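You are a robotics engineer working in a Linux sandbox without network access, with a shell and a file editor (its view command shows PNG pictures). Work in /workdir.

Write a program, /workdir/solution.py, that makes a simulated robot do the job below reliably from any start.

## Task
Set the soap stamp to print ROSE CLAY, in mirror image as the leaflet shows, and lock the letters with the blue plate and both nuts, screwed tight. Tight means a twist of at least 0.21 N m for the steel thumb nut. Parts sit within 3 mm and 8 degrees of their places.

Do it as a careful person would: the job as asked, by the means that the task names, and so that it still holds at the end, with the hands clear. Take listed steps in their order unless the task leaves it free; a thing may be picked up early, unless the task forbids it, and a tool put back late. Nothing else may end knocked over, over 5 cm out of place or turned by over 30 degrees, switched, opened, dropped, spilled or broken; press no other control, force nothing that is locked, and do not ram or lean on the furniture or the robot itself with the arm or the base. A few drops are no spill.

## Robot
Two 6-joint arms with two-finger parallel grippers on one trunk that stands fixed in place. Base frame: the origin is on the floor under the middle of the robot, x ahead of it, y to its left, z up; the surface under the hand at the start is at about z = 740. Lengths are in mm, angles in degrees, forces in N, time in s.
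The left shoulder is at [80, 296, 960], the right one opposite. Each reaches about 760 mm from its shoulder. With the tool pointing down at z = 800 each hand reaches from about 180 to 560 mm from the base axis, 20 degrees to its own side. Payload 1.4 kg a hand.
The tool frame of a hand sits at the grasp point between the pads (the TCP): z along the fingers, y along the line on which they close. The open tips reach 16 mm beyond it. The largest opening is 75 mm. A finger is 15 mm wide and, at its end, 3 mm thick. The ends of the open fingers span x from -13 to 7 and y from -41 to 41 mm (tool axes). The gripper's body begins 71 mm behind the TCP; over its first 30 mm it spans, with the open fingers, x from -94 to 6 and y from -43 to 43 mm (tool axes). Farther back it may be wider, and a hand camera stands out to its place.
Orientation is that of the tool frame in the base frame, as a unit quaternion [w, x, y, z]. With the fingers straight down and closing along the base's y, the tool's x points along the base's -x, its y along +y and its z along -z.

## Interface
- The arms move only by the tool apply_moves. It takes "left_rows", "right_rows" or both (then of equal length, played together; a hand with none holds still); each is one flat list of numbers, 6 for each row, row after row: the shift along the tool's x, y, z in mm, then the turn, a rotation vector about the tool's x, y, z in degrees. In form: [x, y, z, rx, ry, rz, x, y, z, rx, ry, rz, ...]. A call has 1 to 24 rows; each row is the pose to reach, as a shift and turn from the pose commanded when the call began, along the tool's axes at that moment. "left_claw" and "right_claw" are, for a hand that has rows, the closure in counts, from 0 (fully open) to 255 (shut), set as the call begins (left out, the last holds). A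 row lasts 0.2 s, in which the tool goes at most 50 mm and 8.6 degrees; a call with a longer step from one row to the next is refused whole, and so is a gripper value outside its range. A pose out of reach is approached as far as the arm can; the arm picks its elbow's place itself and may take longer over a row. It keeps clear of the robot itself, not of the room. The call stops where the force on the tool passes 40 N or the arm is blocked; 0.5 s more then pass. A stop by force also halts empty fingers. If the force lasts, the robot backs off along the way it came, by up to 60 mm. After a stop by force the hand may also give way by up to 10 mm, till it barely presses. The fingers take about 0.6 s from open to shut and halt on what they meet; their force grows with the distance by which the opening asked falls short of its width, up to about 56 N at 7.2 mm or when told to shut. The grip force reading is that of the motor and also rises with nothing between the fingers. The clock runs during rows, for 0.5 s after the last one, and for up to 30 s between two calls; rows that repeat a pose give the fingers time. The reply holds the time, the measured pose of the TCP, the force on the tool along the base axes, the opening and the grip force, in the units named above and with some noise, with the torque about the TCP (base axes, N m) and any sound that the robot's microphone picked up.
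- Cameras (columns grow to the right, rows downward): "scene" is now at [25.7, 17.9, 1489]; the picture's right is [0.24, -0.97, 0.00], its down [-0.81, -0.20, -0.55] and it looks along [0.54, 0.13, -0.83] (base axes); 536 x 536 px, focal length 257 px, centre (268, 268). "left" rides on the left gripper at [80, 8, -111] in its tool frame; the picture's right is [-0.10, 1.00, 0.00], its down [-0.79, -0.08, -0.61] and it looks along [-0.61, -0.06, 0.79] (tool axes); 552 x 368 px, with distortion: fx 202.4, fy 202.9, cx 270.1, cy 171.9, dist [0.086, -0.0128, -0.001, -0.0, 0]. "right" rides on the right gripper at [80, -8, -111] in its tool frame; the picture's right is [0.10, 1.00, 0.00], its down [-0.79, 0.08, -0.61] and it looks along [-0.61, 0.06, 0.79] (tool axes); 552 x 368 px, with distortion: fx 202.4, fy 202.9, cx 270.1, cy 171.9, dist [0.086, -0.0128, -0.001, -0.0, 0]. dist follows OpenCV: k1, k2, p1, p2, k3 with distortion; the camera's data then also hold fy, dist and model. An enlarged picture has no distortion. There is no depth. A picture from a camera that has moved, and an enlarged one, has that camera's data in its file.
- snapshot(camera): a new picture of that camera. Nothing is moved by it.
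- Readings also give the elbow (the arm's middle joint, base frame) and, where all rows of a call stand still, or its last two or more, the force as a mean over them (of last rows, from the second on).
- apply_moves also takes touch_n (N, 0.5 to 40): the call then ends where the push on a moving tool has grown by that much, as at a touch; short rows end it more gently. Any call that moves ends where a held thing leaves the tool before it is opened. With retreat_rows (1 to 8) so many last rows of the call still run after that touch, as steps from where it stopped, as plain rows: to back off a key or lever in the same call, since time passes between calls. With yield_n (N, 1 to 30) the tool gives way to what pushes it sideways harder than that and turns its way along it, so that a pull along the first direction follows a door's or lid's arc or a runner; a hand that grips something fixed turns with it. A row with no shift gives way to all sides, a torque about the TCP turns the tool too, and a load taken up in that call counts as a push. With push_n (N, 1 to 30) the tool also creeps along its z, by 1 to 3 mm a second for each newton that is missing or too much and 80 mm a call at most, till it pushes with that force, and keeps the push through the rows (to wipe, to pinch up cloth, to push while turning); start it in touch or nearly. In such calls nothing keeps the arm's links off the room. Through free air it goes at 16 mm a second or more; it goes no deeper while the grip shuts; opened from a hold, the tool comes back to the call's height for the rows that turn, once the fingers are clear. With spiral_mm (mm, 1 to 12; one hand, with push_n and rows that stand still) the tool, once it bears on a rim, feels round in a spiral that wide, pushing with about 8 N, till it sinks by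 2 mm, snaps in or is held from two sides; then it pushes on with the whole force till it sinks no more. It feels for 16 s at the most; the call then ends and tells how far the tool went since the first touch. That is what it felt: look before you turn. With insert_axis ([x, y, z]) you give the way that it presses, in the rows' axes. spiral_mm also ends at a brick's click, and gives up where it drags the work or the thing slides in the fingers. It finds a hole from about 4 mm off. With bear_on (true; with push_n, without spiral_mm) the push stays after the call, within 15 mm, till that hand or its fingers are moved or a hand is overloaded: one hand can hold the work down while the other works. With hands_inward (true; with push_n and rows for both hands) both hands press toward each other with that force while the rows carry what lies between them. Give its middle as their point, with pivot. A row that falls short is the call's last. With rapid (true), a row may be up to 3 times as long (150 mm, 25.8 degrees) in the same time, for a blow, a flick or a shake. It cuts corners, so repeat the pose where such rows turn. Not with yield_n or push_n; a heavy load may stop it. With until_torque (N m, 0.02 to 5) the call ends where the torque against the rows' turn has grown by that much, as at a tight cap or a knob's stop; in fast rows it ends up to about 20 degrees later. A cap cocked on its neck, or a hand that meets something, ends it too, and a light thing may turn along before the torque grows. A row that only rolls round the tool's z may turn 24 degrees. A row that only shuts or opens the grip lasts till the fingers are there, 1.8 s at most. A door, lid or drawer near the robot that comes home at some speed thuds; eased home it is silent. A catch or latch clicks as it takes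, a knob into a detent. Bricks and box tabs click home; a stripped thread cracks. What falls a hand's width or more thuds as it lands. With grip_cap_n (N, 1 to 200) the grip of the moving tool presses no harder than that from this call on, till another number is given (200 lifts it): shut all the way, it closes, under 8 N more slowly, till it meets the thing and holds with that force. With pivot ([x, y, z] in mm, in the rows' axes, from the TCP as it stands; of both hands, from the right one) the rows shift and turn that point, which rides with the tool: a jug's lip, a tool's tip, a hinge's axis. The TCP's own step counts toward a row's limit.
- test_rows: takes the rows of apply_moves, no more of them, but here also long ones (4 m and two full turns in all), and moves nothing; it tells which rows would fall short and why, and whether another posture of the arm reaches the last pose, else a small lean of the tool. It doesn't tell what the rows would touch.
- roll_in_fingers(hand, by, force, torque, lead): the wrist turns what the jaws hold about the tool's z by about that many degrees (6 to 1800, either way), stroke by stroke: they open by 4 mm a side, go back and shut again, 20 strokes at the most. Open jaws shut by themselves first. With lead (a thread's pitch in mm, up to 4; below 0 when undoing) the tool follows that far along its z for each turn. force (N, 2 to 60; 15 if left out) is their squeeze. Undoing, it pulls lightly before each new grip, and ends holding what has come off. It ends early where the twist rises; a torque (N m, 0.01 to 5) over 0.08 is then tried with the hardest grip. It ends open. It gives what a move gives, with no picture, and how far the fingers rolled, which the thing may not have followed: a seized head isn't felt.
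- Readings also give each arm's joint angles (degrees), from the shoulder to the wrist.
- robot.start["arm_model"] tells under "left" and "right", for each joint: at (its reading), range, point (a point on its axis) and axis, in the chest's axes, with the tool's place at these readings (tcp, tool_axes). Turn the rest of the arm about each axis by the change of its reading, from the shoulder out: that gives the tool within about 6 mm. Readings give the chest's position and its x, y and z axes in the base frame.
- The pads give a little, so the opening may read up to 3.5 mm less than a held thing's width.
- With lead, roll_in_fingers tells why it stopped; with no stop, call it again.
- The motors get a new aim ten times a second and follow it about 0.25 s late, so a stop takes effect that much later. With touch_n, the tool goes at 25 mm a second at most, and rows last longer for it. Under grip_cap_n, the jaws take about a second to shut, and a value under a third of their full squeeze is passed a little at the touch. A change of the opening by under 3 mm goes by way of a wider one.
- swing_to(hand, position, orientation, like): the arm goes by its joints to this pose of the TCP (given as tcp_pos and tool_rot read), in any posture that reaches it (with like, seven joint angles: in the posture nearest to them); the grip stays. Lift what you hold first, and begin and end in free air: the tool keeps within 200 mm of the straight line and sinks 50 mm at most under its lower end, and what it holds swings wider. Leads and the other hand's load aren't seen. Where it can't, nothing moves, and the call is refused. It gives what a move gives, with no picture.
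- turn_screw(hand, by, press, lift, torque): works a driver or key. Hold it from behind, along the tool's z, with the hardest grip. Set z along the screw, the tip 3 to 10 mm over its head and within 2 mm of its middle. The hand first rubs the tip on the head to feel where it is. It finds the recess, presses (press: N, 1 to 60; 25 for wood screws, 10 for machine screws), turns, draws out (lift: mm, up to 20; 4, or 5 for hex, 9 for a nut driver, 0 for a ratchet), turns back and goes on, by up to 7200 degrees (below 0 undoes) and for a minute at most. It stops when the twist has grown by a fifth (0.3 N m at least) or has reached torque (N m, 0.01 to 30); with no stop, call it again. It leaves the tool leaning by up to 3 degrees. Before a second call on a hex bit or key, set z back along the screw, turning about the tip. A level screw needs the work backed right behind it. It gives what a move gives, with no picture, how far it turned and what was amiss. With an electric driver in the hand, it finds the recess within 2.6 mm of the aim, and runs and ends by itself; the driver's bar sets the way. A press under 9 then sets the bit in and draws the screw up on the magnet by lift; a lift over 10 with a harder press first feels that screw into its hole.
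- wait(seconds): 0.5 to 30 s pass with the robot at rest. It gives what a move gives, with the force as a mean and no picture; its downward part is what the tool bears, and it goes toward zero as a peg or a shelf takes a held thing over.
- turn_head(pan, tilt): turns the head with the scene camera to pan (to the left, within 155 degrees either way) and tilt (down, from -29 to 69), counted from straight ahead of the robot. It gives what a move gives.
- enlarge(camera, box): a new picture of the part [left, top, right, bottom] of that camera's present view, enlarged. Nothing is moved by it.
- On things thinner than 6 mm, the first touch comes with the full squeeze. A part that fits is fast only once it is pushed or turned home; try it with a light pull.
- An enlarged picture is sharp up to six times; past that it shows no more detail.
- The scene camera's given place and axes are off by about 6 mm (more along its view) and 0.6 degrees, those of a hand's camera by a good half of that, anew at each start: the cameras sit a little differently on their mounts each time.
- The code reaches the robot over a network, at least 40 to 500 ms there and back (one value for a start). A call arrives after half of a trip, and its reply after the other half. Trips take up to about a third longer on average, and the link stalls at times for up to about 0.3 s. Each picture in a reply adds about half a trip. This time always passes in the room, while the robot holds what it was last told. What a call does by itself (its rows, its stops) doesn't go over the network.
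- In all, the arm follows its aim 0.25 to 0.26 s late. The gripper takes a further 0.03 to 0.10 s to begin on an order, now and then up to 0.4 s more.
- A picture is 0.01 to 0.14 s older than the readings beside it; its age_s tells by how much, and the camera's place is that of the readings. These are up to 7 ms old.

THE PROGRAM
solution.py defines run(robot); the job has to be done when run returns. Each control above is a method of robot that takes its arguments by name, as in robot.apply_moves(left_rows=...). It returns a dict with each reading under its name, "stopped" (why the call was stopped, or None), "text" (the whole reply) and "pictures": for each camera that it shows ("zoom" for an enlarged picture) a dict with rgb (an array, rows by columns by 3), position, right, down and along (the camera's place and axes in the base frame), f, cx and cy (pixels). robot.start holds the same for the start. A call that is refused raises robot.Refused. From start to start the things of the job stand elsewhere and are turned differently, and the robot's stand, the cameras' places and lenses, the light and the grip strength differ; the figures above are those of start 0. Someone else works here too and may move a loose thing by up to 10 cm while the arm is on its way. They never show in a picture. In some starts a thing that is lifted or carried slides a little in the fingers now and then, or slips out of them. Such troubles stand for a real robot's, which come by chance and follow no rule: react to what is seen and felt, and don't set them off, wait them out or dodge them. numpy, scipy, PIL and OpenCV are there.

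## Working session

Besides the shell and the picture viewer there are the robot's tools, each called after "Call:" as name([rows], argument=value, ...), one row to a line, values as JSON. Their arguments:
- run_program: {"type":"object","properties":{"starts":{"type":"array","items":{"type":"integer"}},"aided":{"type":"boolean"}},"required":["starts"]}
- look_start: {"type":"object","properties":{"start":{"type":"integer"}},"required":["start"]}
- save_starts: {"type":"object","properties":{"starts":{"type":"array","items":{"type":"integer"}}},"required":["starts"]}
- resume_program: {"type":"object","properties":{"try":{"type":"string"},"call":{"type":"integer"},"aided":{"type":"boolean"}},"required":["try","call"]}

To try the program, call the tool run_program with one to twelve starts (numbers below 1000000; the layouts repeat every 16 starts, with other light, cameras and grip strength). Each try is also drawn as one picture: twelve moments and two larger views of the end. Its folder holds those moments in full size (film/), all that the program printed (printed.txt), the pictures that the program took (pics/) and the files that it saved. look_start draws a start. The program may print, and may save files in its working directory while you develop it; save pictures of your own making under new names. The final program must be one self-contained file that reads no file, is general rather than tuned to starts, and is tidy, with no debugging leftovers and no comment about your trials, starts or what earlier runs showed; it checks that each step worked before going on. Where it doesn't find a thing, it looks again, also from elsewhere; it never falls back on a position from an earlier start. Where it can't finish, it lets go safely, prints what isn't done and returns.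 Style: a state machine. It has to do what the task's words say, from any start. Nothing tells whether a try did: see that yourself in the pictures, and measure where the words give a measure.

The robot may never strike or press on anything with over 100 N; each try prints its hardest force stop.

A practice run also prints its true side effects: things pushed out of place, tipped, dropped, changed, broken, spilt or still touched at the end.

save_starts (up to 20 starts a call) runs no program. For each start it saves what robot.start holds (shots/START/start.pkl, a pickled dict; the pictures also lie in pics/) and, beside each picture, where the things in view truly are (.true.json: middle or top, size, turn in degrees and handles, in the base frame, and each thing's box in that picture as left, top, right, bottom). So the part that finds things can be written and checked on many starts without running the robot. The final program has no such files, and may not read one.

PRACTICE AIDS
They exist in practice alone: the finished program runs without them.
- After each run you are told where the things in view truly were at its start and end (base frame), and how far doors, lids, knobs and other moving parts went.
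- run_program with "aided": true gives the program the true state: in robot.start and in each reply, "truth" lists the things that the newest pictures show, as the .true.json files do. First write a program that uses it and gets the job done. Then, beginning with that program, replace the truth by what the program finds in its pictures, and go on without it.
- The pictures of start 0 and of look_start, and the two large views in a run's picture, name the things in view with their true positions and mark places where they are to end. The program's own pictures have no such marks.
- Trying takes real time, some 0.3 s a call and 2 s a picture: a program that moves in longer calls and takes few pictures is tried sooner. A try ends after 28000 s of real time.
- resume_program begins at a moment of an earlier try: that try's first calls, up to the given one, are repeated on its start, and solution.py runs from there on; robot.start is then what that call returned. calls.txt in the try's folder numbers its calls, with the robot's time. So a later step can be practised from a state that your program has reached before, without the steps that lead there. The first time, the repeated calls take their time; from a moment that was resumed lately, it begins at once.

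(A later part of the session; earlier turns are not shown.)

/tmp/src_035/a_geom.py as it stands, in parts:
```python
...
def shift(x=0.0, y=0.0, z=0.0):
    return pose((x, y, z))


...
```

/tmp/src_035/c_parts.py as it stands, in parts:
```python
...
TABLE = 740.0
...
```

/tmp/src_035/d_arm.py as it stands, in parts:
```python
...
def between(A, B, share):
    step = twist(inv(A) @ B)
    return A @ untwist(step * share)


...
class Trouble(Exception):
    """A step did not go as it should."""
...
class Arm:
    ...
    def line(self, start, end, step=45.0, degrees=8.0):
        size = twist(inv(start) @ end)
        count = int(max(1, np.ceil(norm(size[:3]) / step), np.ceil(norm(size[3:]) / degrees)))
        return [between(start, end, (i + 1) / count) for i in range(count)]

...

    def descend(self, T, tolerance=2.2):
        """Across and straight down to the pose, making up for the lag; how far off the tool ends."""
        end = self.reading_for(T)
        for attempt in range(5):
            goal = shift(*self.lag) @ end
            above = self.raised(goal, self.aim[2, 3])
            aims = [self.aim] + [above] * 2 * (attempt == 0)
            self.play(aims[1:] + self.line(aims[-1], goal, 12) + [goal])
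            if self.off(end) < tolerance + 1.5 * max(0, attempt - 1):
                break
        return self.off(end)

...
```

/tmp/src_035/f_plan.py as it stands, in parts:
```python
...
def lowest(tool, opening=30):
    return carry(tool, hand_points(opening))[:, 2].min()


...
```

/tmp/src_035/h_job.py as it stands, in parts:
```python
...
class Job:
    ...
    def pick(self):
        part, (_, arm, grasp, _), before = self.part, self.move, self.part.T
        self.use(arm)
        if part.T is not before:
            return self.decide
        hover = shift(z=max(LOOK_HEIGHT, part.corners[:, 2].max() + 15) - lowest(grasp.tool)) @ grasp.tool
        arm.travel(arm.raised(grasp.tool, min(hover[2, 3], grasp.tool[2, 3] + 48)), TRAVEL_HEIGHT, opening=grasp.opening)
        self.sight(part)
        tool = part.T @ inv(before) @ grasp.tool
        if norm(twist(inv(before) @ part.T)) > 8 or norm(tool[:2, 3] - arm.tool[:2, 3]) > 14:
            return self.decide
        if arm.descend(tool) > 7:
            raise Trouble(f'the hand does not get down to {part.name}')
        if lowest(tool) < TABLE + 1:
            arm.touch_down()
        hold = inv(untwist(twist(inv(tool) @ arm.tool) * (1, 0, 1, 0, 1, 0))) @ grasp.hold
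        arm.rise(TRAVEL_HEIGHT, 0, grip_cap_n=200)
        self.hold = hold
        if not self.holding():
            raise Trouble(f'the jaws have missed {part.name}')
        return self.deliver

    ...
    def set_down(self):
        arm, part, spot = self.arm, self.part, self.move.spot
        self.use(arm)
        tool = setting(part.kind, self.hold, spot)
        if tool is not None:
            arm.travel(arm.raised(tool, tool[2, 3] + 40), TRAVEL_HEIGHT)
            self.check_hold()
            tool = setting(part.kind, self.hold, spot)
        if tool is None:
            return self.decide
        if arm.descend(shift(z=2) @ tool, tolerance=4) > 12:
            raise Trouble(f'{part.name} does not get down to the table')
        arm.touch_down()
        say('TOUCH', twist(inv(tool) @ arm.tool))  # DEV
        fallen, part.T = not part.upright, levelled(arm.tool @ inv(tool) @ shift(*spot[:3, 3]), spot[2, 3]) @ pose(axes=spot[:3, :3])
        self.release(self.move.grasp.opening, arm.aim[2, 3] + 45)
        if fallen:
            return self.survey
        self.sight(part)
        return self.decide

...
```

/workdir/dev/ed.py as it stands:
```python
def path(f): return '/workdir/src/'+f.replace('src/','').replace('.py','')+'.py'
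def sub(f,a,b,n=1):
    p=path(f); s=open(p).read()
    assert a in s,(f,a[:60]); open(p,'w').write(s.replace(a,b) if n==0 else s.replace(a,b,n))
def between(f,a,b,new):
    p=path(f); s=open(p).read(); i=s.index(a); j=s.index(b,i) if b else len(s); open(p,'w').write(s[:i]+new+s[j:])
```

```bash
cd /workdir; python3 - <<'E'
import sys; sys.path.insert(0,'dev')
from ed import *
sub('src/d_arm.py','''            goal = shift(*self.lag) @ end
            above''','''            goal = between(self.aim, shift(*self.lag) @ end, 1.0 if attempt < 2 else 0.5)
            above''')
sub('src/d_arm.py','''"""Across and straight down to the pose, making up for the lag; how far off the tool ends."""''','''"""Across and straight down to the pose, making up for the lag; how far off the tool ends.
        The later corrections are halved, since the soft arm may swing past its aim."""''')
E
wc -l runs/035_start118/calls.txt; awk '{printf "%s:%s:%s ", $1, $2, substr($4,1,3)}' runs/035_start118/calls.txt | cut -c1-5200 | fold -w 230; echo; ls runs/035_start118/pics | grep -v json | tr '\n' ' ' | cut -c1-600; ls runs/035_start118/film
```

```text
454 runs/035_start118/calls.txt
1:0.1:sna 2:0.4:sna 3:3.0:app 4:3.8:swi 5:5.1:app 6:5.3:enl 7:8.2:app 8:9.1:swi 9:10.3:app 10:10.5:enl 11:11.9:tur 12:12.1:sna 13:12.4:enl 14:12.7:enl 15:13.1:enl 16:13.4:enl 17:13.7:enl 18:14.0:enl 19:14.3:enl 20:14.6:enl 21:21.7
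:app 22:21.9:enl 23:23.9:wai 24:24.1:enl 25:27.9:app 26:28.1:enl 27:30.4:app 28:32.9:app 29:35.2:app 30:35.4:enl 31:37.7:app 32:39.2:app 33:40.2:app 34:42.7:app 35:43.0:enl 36:47.9:app 37:48.1:enl 38:50.2:app 39:51.7:app 40:53.8:a
pp 41:56.0:app 42:57.0:swi 43:59.6:app 44:62.7:app 45:63.9:tur 46:64.0:sna 47:64.3:enl 48:64.6:enl 49:65.0:enl 50:65.3:enl 51:65.6:enl 52:65.9:enl 53:66.2:enl 54:66.5:enl 55:73.1:app 56:73.3:enl 57:75.5:app 58:76.9:app 59:79.0:app
 60:81.2:app 61:82.1:swi 62:84.6:app 63:87.5:app 64:88.7:tur 65:88.8:sna 66:89.1:enl 67:89.5:enl 68:89.8:enl 69:90.1:enl 70:90.4:enl 71:90.7:enl 72:91.0:enl 73:91.3:enl 74:98.5:app 75:98.7:enl 76:101.0:app 77:103.7:app 78:108.6:ap
p 79:108.7:enl 80:109.1:enl 81:111.2:app 82:111.4:enl 83:116.2:app 84:117.2:app 85:119.5:app 86:119.7:enl 87:122.5:app 88:122.7:enl 89:125.0:app 90:126.0:app 91:128.5:app 92:131.2:app 93:131.4:enl 94:131.7:enl 95:133.7:app 96:133.
9:enl 97:138.6:app 98:139.7:app 99:141.9:app 100:142.1:enl 101:146.0:app 102:150.2:app 103:150.4:enl 104:152.4:wai 105:152.5:enl 106:155.3:app 107:155.5:enl 108:157.6:app 109:158.7:app 110:161.2:app 111:166.3:app 112:166.4:enl 113
:168.7:app 114:170.2:app 115:171.2:app 116:173.7:app 117:173.9:enl 118:179.2:app 119:184.7:app 120:184.9:enl 121:186.8:wai 122:187.0:enl 123:189.1:app 124:190.1:app 125:193.0:app 126:196.3:app 127:199.4:app 128:199.6:enl 129:199.9
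:enl 130:201.9:app 131:202.1:enl 132:206.8:app 133:207.9:app 134:210.2:app 135:210.4:enl 136:213.2:app 137:213.4:enl 138:215.5:app 139:218.2:app 140:220.7:app 141:220.9:enl 142:221.3:enl 143:223.3:app 144:223.5:enl 145:228.3:app 1
46:229.3:app 147:231.4:app 148:231.6:enl 149:234.7:app 150:234.9:enl 151:237.0:app 152:239.4:app 153:242.4:app 154:242.6:enl 155:243.0:enl 156:245.1:app 157:245.3:enl 158:250.0:app 159:251.1:app 160:253.5:app 161:253.7:enl 162:257
.3:app 163:257.5:enl 164:259.6:app 165:262.1:app 166:266.8:app 167:266.9:enl 168:269.1:app 169:270.7:app 170:271.7:app 171:274.2:app 172:274.4:enl 173:279.1:app 174:279.2:enl 175:281.3:app 176:284.0:app 177:286.5:app 178:286.7:enl
 179:287.0:enl 180:288.9:app 181:289.1:enl 182:293.9:app 183:295.1:app 184:297.4:app 185:297.6:enl 186:301.1:app 187:301.3:enl 188:303.7:app 189:306.1:app 190:307.2:app 191:308.1:swi 192:310.1:app 193:313.2:app 194:314.4:tur 195:3
14.6:sna 196:314.9:enl 197:315.2:enl 198:315.5:enl 199:315.9:enl 200:316.2:enl 201:316.5:enl 202:316.8:enl 203:317.1:enl 204:322.8:app 205:323.0:enl 206:325.3:app 207:328.0:app 208:331.3:app 209:331.5:enl 210:331.8:enl 211:333.8:a
pp 212:333.9:enl 213:338.6:app 214:339.7:app 215:342.0:app 216:342.2:enl 217:346.9:app 218:347.1:enl 219:349.2:app 220:351.8:app 221:356.4:app 222:356.5:enl 223:356.9:enl 224:358.8:app 225:358.9:enl 226:363.6:app 227:364.7:app 228
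:367.2:app 229:367.4:enl 230:370.6:app 231:371.8:tur 232:372.0:sna 233:372.2:enl 234:372.5:enl 235:372.9:enl 236:373.2:enl 237:373.5:enl 238:373.8:enl 239:374.1:enl 240:374.4:enl 241:381.4:app 242:381.6:enl 243:383.9:app 244:385.0
:app 245:386.1:app 246:388.6:app 247:392.4:app 248:392.6:enl 249:394.6:app 250:395.5:swi 251:397.4:app 252:401.5:app 253:402.7:tur 254:402.8:sna 255:403.1:enl 256:403.4:enl 257:403.7:enl 258:404.0:enl 259:404.3:enl 260:404.5:enl 2
61:404.8:enl 262:405.1:enl 263:411.9:app 264:412.1:enl 265:414.1:app 266:415.0:swi 267:416.6:app 268:420.7:app 269:422.0:tur 270:422.1:sna 271:422.4:enl 272:422.7:enl 273:423.0:enl 274:423.3:enl 275:423.6:enl 276:423.9:enl 277:424
.2:enl 278:424.5:enl 279:431.4:app 280:431.6:enl 281:433.6:app 282:434.6:app 283:435.8:app 284:436.8:app 285:438.3:app 286:439.4:app 287:441.7:app 288:441.8:enl 289:447.3:app 290:452.1:app 291:452.3:enl 292:452.7:enl 293:454.6:wai
 294:454.7:enl 295:455.1:enl 296:457.4:app 297:461.9:app 298:463.0:tur 299:463.2:sna 300:463.5:enl 301:463.8:enl 302:464.0:enl 303:464.3:enl 304:464.6:enl 305:464.9:enl 306:465.2:enl 307:465.5:enl 308:472.2:app 309:472.4:enl 310:4
74.1:app 311:475.0:app 312:476.0:app 313:477.1:app 314:478.2:app 315:479.0:swi 316:481.3:app 317:485.9:app 318:487.0:tur 319:487.2:sna 320:487.4:enl 321:487.8:enl 322:488.1:enl 323:488.4:enl 324:488.7:enl 325:489.0:enl 326:489.3:e
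nl 327:489.6:enl 328:497.1:app 329:497.3:enl 330:499.8:app 331:501.3:app 332:503.8:app 333:508.7:app 334:508.8:enl 335:509.1:enl 336:511.2:app 337:516.7:app 338:522.0:app 339:523.1:app 340:526.0:app 341:527.9:app 342:528.1:enl 343
:530.2:app 344:533.5:app 345:536.8:app 346:537.9:app 347:539.4:app 348:539.6:enl 349:541.5:app 350:541.6:enl 351:543.7:app 352:547.0:app 353:550.3:app 354:551.4:app 355:553.0:app 356:553.2:enl 357:556.8:app 358:557.0:enl 359:559.3
:app 360:562.0:app 361:566.1:app 362:566.3:enl 363:566.6:enl 364:568.6:app 365:568.8:enl 366:573.4:app 367:577.4:app 368:581.5:app 369:584.2:app 370:585.3:app 371:587.6:app 372:591.7:app 373:595.6:app 374:595.8:enl 375:598.1:app 3
76:601.5:app 377:605.0:app 378:608.9:app 379:612.4:app 380:616.4:app 381:620.1:app 382:624.2:app 383:627.8:app 384:631.8:app 385:635.3:app 3

000_left.png 000_right.png 000_scene.png 001_left.png 002_right.png 007_zoom.png 012_zoom.png 014_scene.png 015_zoom.png 016_zoom.png 017_zoom.png 018_zoom.png 019_zoom.png 020_zoom.png 021_zoom.png 022_zoom.png 025_zoom.png 027_zoom.png 030_zoom.png 035_zoom.png 041_zoom.png 044_zoom.png 055_scene.png 056_zoom.png 057_zoom.png 058_zoom.png 059_zoom.png 060_zoom.png 061_zoom.png 062_zoom.png 063_zoom.png 066_zoom.png 077_scene.png 078_zoom.png 079_zoom.png 080_zoom.png 081_zoom.png 082_zoom.png 083_zoom.png 084_zoom.png 085_zoom.png 088_zoom.png 093_zoom.png 094_zoom.png 097_zoom.png 102_zoom.
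00_0s.png
01_35s.png
02_73s.png
03_111s.png
04_159s.png
05_221s.png
06_313s.png
07_392s.png
08_517s.png
09_609s.png
10_714s.png
11_827s.png
```

View /workdir/runs/035_start118/film.png

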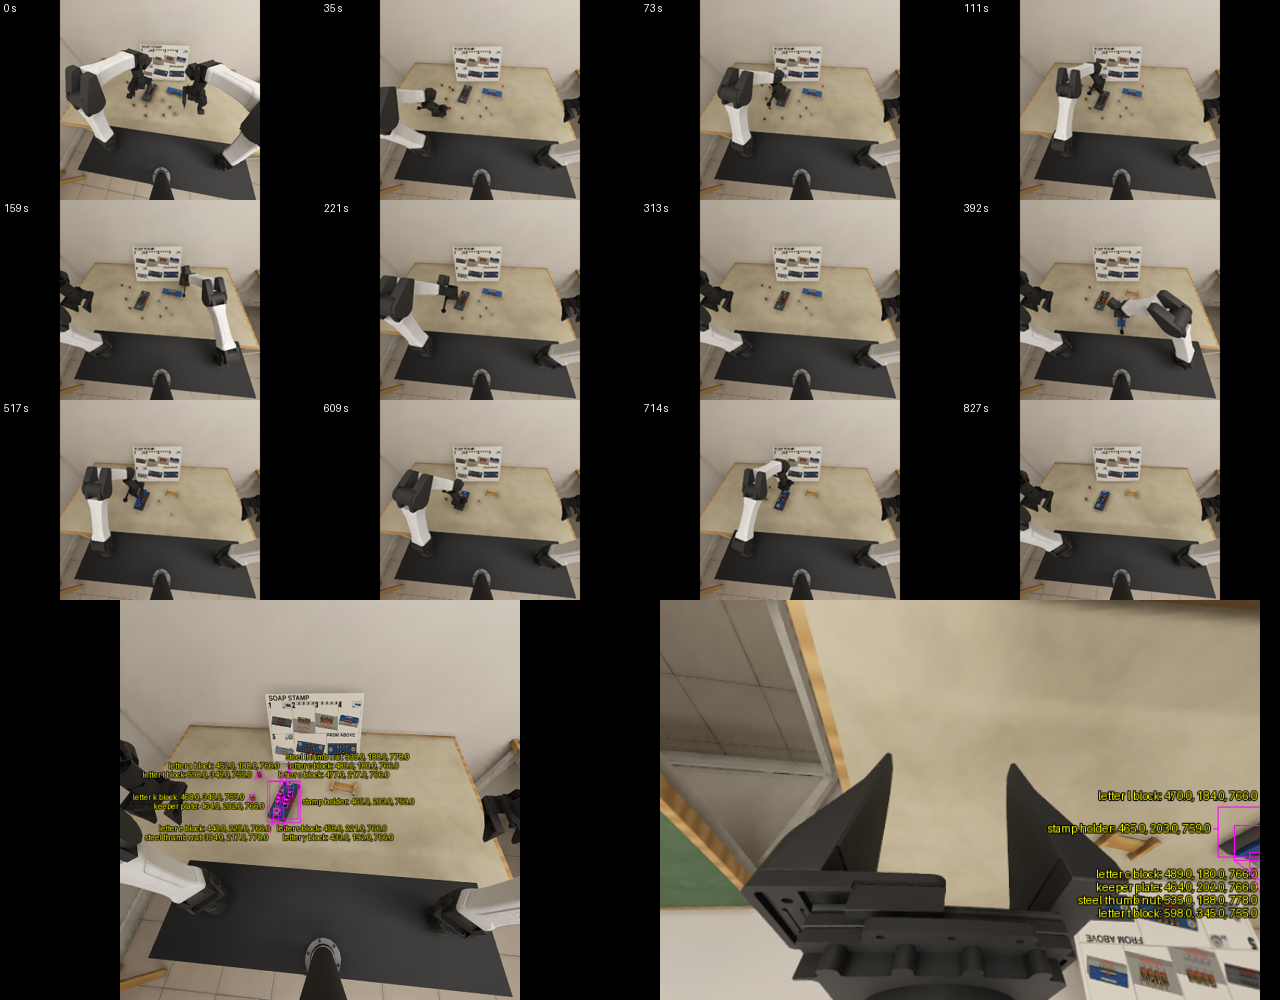

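```bash
cd /workdir; cat > solution.py <<'E'
import numpy as np
def run(robot):
    s = robot.start
    print(s['text'][:1800])
    for t in s.get('truth', []):
        print(t)
    r = robot.snapshot(camera='right')
    for t in r.get('truth', []):
        print(t['name'], t.get('centre'), t.get('yaw'), t.get('tilt'))
    r = robot.snapshot(camera='scene')
    for t in r.get('truth', []):
        print(t['name'], t.get('centre'), t.get('yaw'), t.get('tilt'))
    robot.enlarge(camera='scene', box=[200, 220, 400, 420])
E
```

```text
(no output)
```

Call:
resume_program(try="035_start118", call=249, aided=true)

```text
start 118: the program ran to its end; ended at 395 s after 3 calls; force stops 1, the hardest at 40 N; side effects: stamp keeper is still touched; picture: runs/037_start118/film.png
truly, at the start (base frame, mm): stamp holder middle [533.0, 189.0, 759.0], turned -11.0 degrees; letter r block middle [391.0, 192.0, 755.0], turned 89.0 degrees; letter o block middle [572.0, 310.0, 755.0], turned -31.0 degrees; letter s block middle [650.0, -152.0, 755.0], turned 83.0 degrees; letter e block middle [383.0, 294.0, 755.0], turned -24.0 degrees; letter c block middle [305.0, 174.0, 755.0], turned -34.0 degrees; letter l block middle [328.0, 36.0, 755.0], turned 116.0 degrees; letter a block middle [618.0, 427.0, 755.0], turned 11.0 degrees; letter y block middle [405.0, -9.0, 755.0], turned -105.0 degrees; keeper plate middle [561.0, -52.0, 759.0], turned -101.0 degrees; steel thumb nut middle [470.0, 61.0, 749.0], turned -101.0 degrees; steel thumb nut middle [354.0, -54.0, 749.0], turned 87.0 degrees; letter k block middle [468.0, 345.0, 755.0], turned -90.0 degrees; plate rest middle [561.0, -52.0, 748.0], turned -101.0 degrees; letter t block middle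 [598.0, 345.0, 755.0], turned -90.0 degrees
truly, at the end (base frame, mm): stamp holder middle [465.0, 203.0, 759.0], turned -12.0 degrees; letter r block middle [497.0, 214.0, 766.0], turned -12.0 degrees; letter o block middle [478.0, 218.0, 766.0], turned -12.0 degrees; letter s block middle [459.0, 222.0, 766.0], turned -12.0 degrees; letter e block middle [441.0, 225.0, 766.0], turned -12.0 degrees; letter c block middle [489.0, 181.0, 766.0], turned -11.0 degrees; letter l block middle [471.0, 184.0, 766.0], turned -12.0 degrees; letter a block middle [452.0, 188.0, 766.0], turned -11.0 degrees; letter y block middle [433.0, 192.0, 766.0], turned -12.0 degrees; keeper plate middle [329.0, 26.0, 749.0], turned -179.0 degrees; steel thumb nut middle [470.0, 61.0, 749.0], turned -101.0 degrees; steel thumb nut middle [354.0, -54.0, 749.0], turned 87.0 degrees; plate rest middle [561.0, -52.0, 748.0], turned -101.0 degrees; letter k block middle [468.0, 345.0, 755.0], turned -90.0 degrees; letter t block middle [598.0, 345.0, 755.0], turned -90.0 degrees
_z': [751.0, 782.0]}
{'name': 'letter a block', 'centre': [452.0, 188.0, 766.0], 'size': [14.0, 18.0, 31.0], 'yaw': -11.0, 'tilt': 0, 'foot_top_z': [751.0, 782.0]}
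{'name': 'letter y block', 'centre': [433.0, 192.0, 766.0], 'size': [14.0, 18.0, 31.0], 'yaw': -12.0, 'tilt': 0, 'foot_top_z': [751.0, 782.0]}
{'name': 'keeper plate', 'centre': [329.0, 26.0, 749.0], 'size': [176.0, 58.0, 6.0], 'yaw': -179.0, 'tilt': 1, 'foot_top_z': [745.0, 753.0]}
{'name': 'steel thumb nut', 'centre': [470.0, 61.0, 749.0], 'size': [29.0, 29.0, 18.0], 'yaw': -101.0, 'tilt': 0, 'foot_top_z': [740.0, 758.0]}
{'name': 'steel thumb nut', 'centre': [354.0, -54.0, 749.0], 'size': [29.0, 29.0, 18.0], 'yaw': 87.0, 'tilt': 0, 'foot_top_z': [740.0, 758.0]}
{'name': 'plate rest', 'centre': [561.0, -52.0, 748.0], 'size': [112.0, 72.0, 16.0], 'yaw': -101.0, 'tilt': 0, 'foot_top_z': [740.0, 756.0]}
{'name': 'letter k block', 'centre': [468.0, 345.0, 755.0], 'size': [14.0, 18.0, 31.0], 'yaw': -90.0, 'tilt': 0, 'foot_top_z': [740.0, 771.0]}
{'name': 'letter t block', 'centre': [598.0, 345.0, 755.0], 'size': [14.0, 18.0, 31.0], 'yaw': -90.0, 'tilt': 0, 'foot_top_z': [740.0, 771.0]}
stamp holder [465.0, 203.0, 759.0] -12.0 0
letter r block [497.0, 214.0, 766.0] -12.0 0
letter o block [478.0, 218.0, 766.0] -12.0 0
letter s block [459.0, 222.0, 766.0] -12.0 0
letter e block [441.0, 225.0, 766.0] -12.0 0
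letter c block [489.0, 181.0, 766.0] -11.0 0
letter l block [471.0, 184.0, 766.0] -12.0 0
letter a block [452.0, 188.0, 766.0] -11.0 0
letter y block [433.0, 192.0, 766.0] -12.0 0
keeper plate [329.0, 26.0, 749.0] -179.0 1
steel thumb nut [470.0, 61.0, 749.0] -101.0 0
steel thumb nut [354.0, -54.0, 749.0] 87.0 0
plate rest [561.0, -52.0, 748.0] -101.0 0
letter k block [468.0, 345.0, 755.0] -90.0 0
letter t block [598.0, 345.0, 755.0] -90.0 0
stamp holder [465.0, 203.0, 759.0] -12.0 0
letter r block [497.0, 214.0, 766.0] -12.0 0
letter o block [478.0, 218.0, 766.0] -12.0 0
letter s block [459.0, 222.0, 766.0] -12.0 0
letter e block [441.0, 225.0, 766.0] -12.0 0
letter c block [489.0, 181.0, 766.0] -11.0 0
letter l block [471.0, 184.0, 766.0] -12.0 0
letter a block [452.0, 188.0, 766.0] -11.0 0
letter y block [433.0, 192.0, 766.0] -12.0 0
keeper plate [329.0, 26.0, 749.0] -179.0 1
steel thumb nut [470.0, 61.0, 749.0] -101.0 0
steel thumb nut [354.0, -54.0, 749.0] 87.0 0
plate rest [561.0, -52.0, 748.0] -101.0 0
letter k block [468.0, 345.0, 755.0] -90.0 0
letter t block [598.0, 345.0, 755.0] -90.0 0
```

```bash
cd /workdir; head -c 1900 runs/037_start118/printed.txt; ls runs/037_start118/pics; python3 - <<'E'
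from PIL import Image
import glob
fs=sorted(glob.glob('/workdir/runs/037_start118/pics/*.png'))
print(fs)
ims=[Image.open(f).convert('RGB') for f in fs if 'zoom' in f or 'right' in f][-2:]
W=sum(i.width for i in ims); H=max(i.height for i in ims)
o=Image.new('RGB',(W,H)); x=0
for i in ims: o.paste(i,(x,0)); x+=i.width
o.save('/tmp/a.png')
E
```

```text
clock: 394.6
left_tcp_pos: [245.7, 491.2, 957.6]
left_tool_rot: [0.013, -0.005, 1.0, 0.005]
left_ft_force: [0.4, -0.9, 0.9]
left_wrist_torque: [0.0, -0.01, -0.01]
left_opening: 74.9
left_grip_force: 0.0
left_joint angles: [-40.1, 4.6, 0.0, 104.6, 69.2, 89.5, -39.6]
left_elbow: [91.9, 327.0, 1223.1]
right_tcp_pos: [317.9, 35.9, 762.2]
right_tool_rot: [0.264, -0.005, 0.964, 0.012]
right_ft_force: [-1.0, -1.6, -0.3]
right_wrist_torque: [0.01, 0.03, 0.02]
right_opening: 57.3
right_grip_force: 50.9
right_joint angles: [57.5, 38.2, 0.0, 107.9, 15.1, 114.5, 52.8]
right_elbow: [158.0, -146.1, 1168.0]
right joints allow a turn about the tool's z of: [60.0, -180.0]
chest position: [-0.1, 0.1, 959.8]
chest axes: [[1.0, 0.0, 0.0], [0.0, 1.0, 0.0], [0.0, 0.0, 1.0]]
head pan, tilt: [4.1, 58.0]
stops so far: 3, the hardest at 40 N
stopped in row 6 (right hand): the force on the tool passed its limit at 40 N (the readings are from after the stop); the commanded pose is now the measured one
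{'name': 'stamp holder', 'centre': [465.0, 203.0, 759.0], 'size': [184.0, 76.0, 37.0], 'yaw': -12.0, 'tilt': 0, 'foot_top_z': [740.0, 777.0]}
{'name': 'letter r block', 'centre': [497.0, 214.0, 766.0], 'size': [14.0, 18.0, 31.0], 'yaw': -12.0, 'tilt': 0, 'foot_top_z': [751.0, 782.0]}
{'name': 'letter o block', 'centre': [478.0, 218.0, 766.0], 'size': [14.0, 18.0, 31.0], 'yaw': -12.0, 'tilt': 0, 'foot_top_z': [751.0, 782.0]}
{'name': 'letter s block', 'centre': [459.0, 222.0, 766.0], 'size': [14.0, 18.0, 31.0], 'yaw': -12.0, 'tilt': 0, 'foot_top_z': [751.0, 782.0]}
{'name': 'letter e block', 'centre': [441.0, 225.0, 766.0], 'size': [14.0, 18.0, 31.0], 'yaw': -12.0, 'tilt': 0, 'foot_top_z': [751.0, 782.0]}
{'name': 'letter c block', 'centre': [489.0, 181.0, 766.0], 'size': [14.0, 18.0, 31.0], 'yaw': -11.0, 'tilt': 0, 'foot_top_z': [751.0, 782.0]}
{'name': 'letter l block', 'centre': [471.0, 184.0, 76290_right.json
290_right.png
291_scene.json
291_scene.png
292_zoom.json
292_zoom.png
['/workdir/runs/037_start118/pics/290_right.png', '/workdir/runs/037_start118/pics/291_scene.png', '/workdir/runs/037_start118/pics/292_zoom.png']
```

View /tmp/a.png

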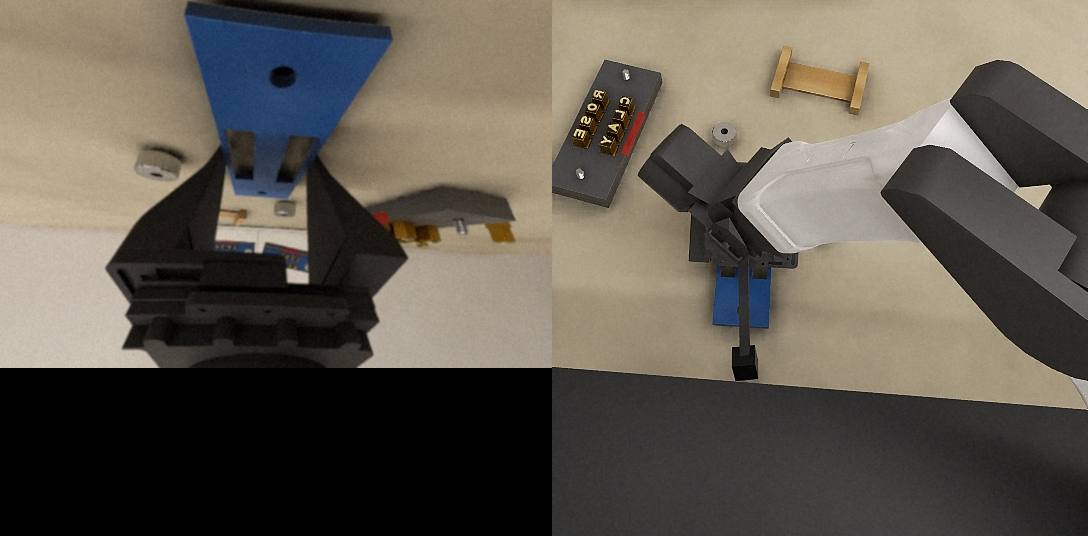

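```bash
cd /workdir; python3 - <<'E'
import sys; sys.path.insert(0,'dev')
from ed import *
sub('src/d_arm.py','def descend(self, T, tolerance=2.2):','def descend(self, T, tolerance=2.2, gently=False):')
sub('src/d_arm.py','self.line(aims[-1], goal, 12) + [goal])','self.line(aims[-1], goal, 4.5 if gently else 12) + [goal])')
sub('src/h_job.py','''        if arm.descend(tool) > 7:
            raise Trouble(f'the hand does not get down to {part.name}')
        if lowest(tool) < TABLE + 1:
''','''        to_the_table = lowest(tool) < TABLE + 1
        if arm.descend(tool, gently=to_the_table) > 7:
            raise Trouble(f'the hand does not get down to {part.name}')
        if to_the_table:
''')
sub('src/h_job.py','arm.descend(shift(z=2) @ tool, tolerance=4) > 12','arm.descend(shift(z=2) @ tool, tolerance=4, gently=True) > 12')
E
sh dev/mk.sh; cat dev/mk.sh; python3 - <<'E'
from PIL import Image
import glob,json
fs=sorted(glob.glob('/workdir/runs/035_start118/pics/*.png'))
print([f.split('/')[-1] for f in fs][150:215])
E
sed -n 262,332p runs/035_start118/calls.txt | grep -v enlarge | tr '\n' ';'
```

```text
cd /workdir; cat src/a_*.py dev/devhead.py src/[b-y]_*.py dev/devtail.py > solution.py; python3 -c "import ast;ast.parse(open('/workdir/solution.py').read())"; python3 -m pyflakes solution.py 2>/dev/null | head
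['361_zoom.png', '362_zoom.png', '363_zoom.png', '364_zoom.png', '365_zoom.png', '367_zoom.png', '372_zoom.png', '373_zoom.png', '381_zoom.png', '387_zoom.png', '389_zoom.png', '396_zoom.png', '398_zoom.png', '402_zoom.png', '403_zoom.png', '405_zoom.png', '415_zoom.png', '444_zoom.png', '446_zoom.png', '450_zoom.png', '451_zoom.png', '453_zoom.png', '463_zoom.png', '492_zoom.png', '494_zoom.png', '499_zoom.png']
263 411.9 s apply_moves;265 414.1 s apply_moves;266 415.0 s swing_to;267 416.6 s apply_moves;268 420.7 s apply_moves;269 422.0 s turn_head;270 422.1 s snapshot;279 431.4 s apply_moves;281 433.6 s apply_moves;282 434.6 s apply_moves;283 435.8 s apply_moves;284 436.8 s apply_moves;285 438.3 s apply_moves;286 439.4 s apply_moves;287 441.7 s apply_moves;289 447.3 s apply_moves;290 452.1 s apply_moves;293 454.6 s wait;296 457.4 s apply_moves;297 461.9 s apply_moves;298 463.0 s turn_head;299 463.2 s snapshot;308 472.2 s apply_moves;310 474.1 s apply_moves;311 475.0 s apply_moves;312 476.0 s apply_moves;313 477.1 s apply_moves;314 478.2 s apply_moves;315 479.0 s swing_to;316 481.3 s apply_moves;317 485.9 s apply_moves;318 487.0 s turn_head;319 487.2 s snapshot;328 497.1 s apply_moves;330 499.8 s apply_moves;331 501.3 s apply_moves;332 503.8 s apply_moves;
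```

```bash
cd /workdir; python3 - <<'E'
from PIL import Image, ImageDraw
import glob
d='/workdir/runs/035_start118'
calls=[int(l.split()[0]) for l in open(d+'/calls.txt') if 'enlarge' in l]
z=sorted(glob.glob(d+'/pics/*_zoom.png'))
print(len(calls),len(z))
m=dict(zip(calls,z))
want=[280,288,291,292,294,295,309,329]
ims=[]
for c in want:
    im=Image.open(m[c]).convert('RGB').resize((368,245)); ImageDraw.Draw(im).text((4,4),str(c),fill=(255,255,0)); ims.append(im)
o=Image.new('RGB',(368*4,245*2))
for i,im in enumerate(ims): o.paste(im,(368*(i%4),245*(i//4)))
o.save('/tmp/a.png')
E
```

```text
162 162
```

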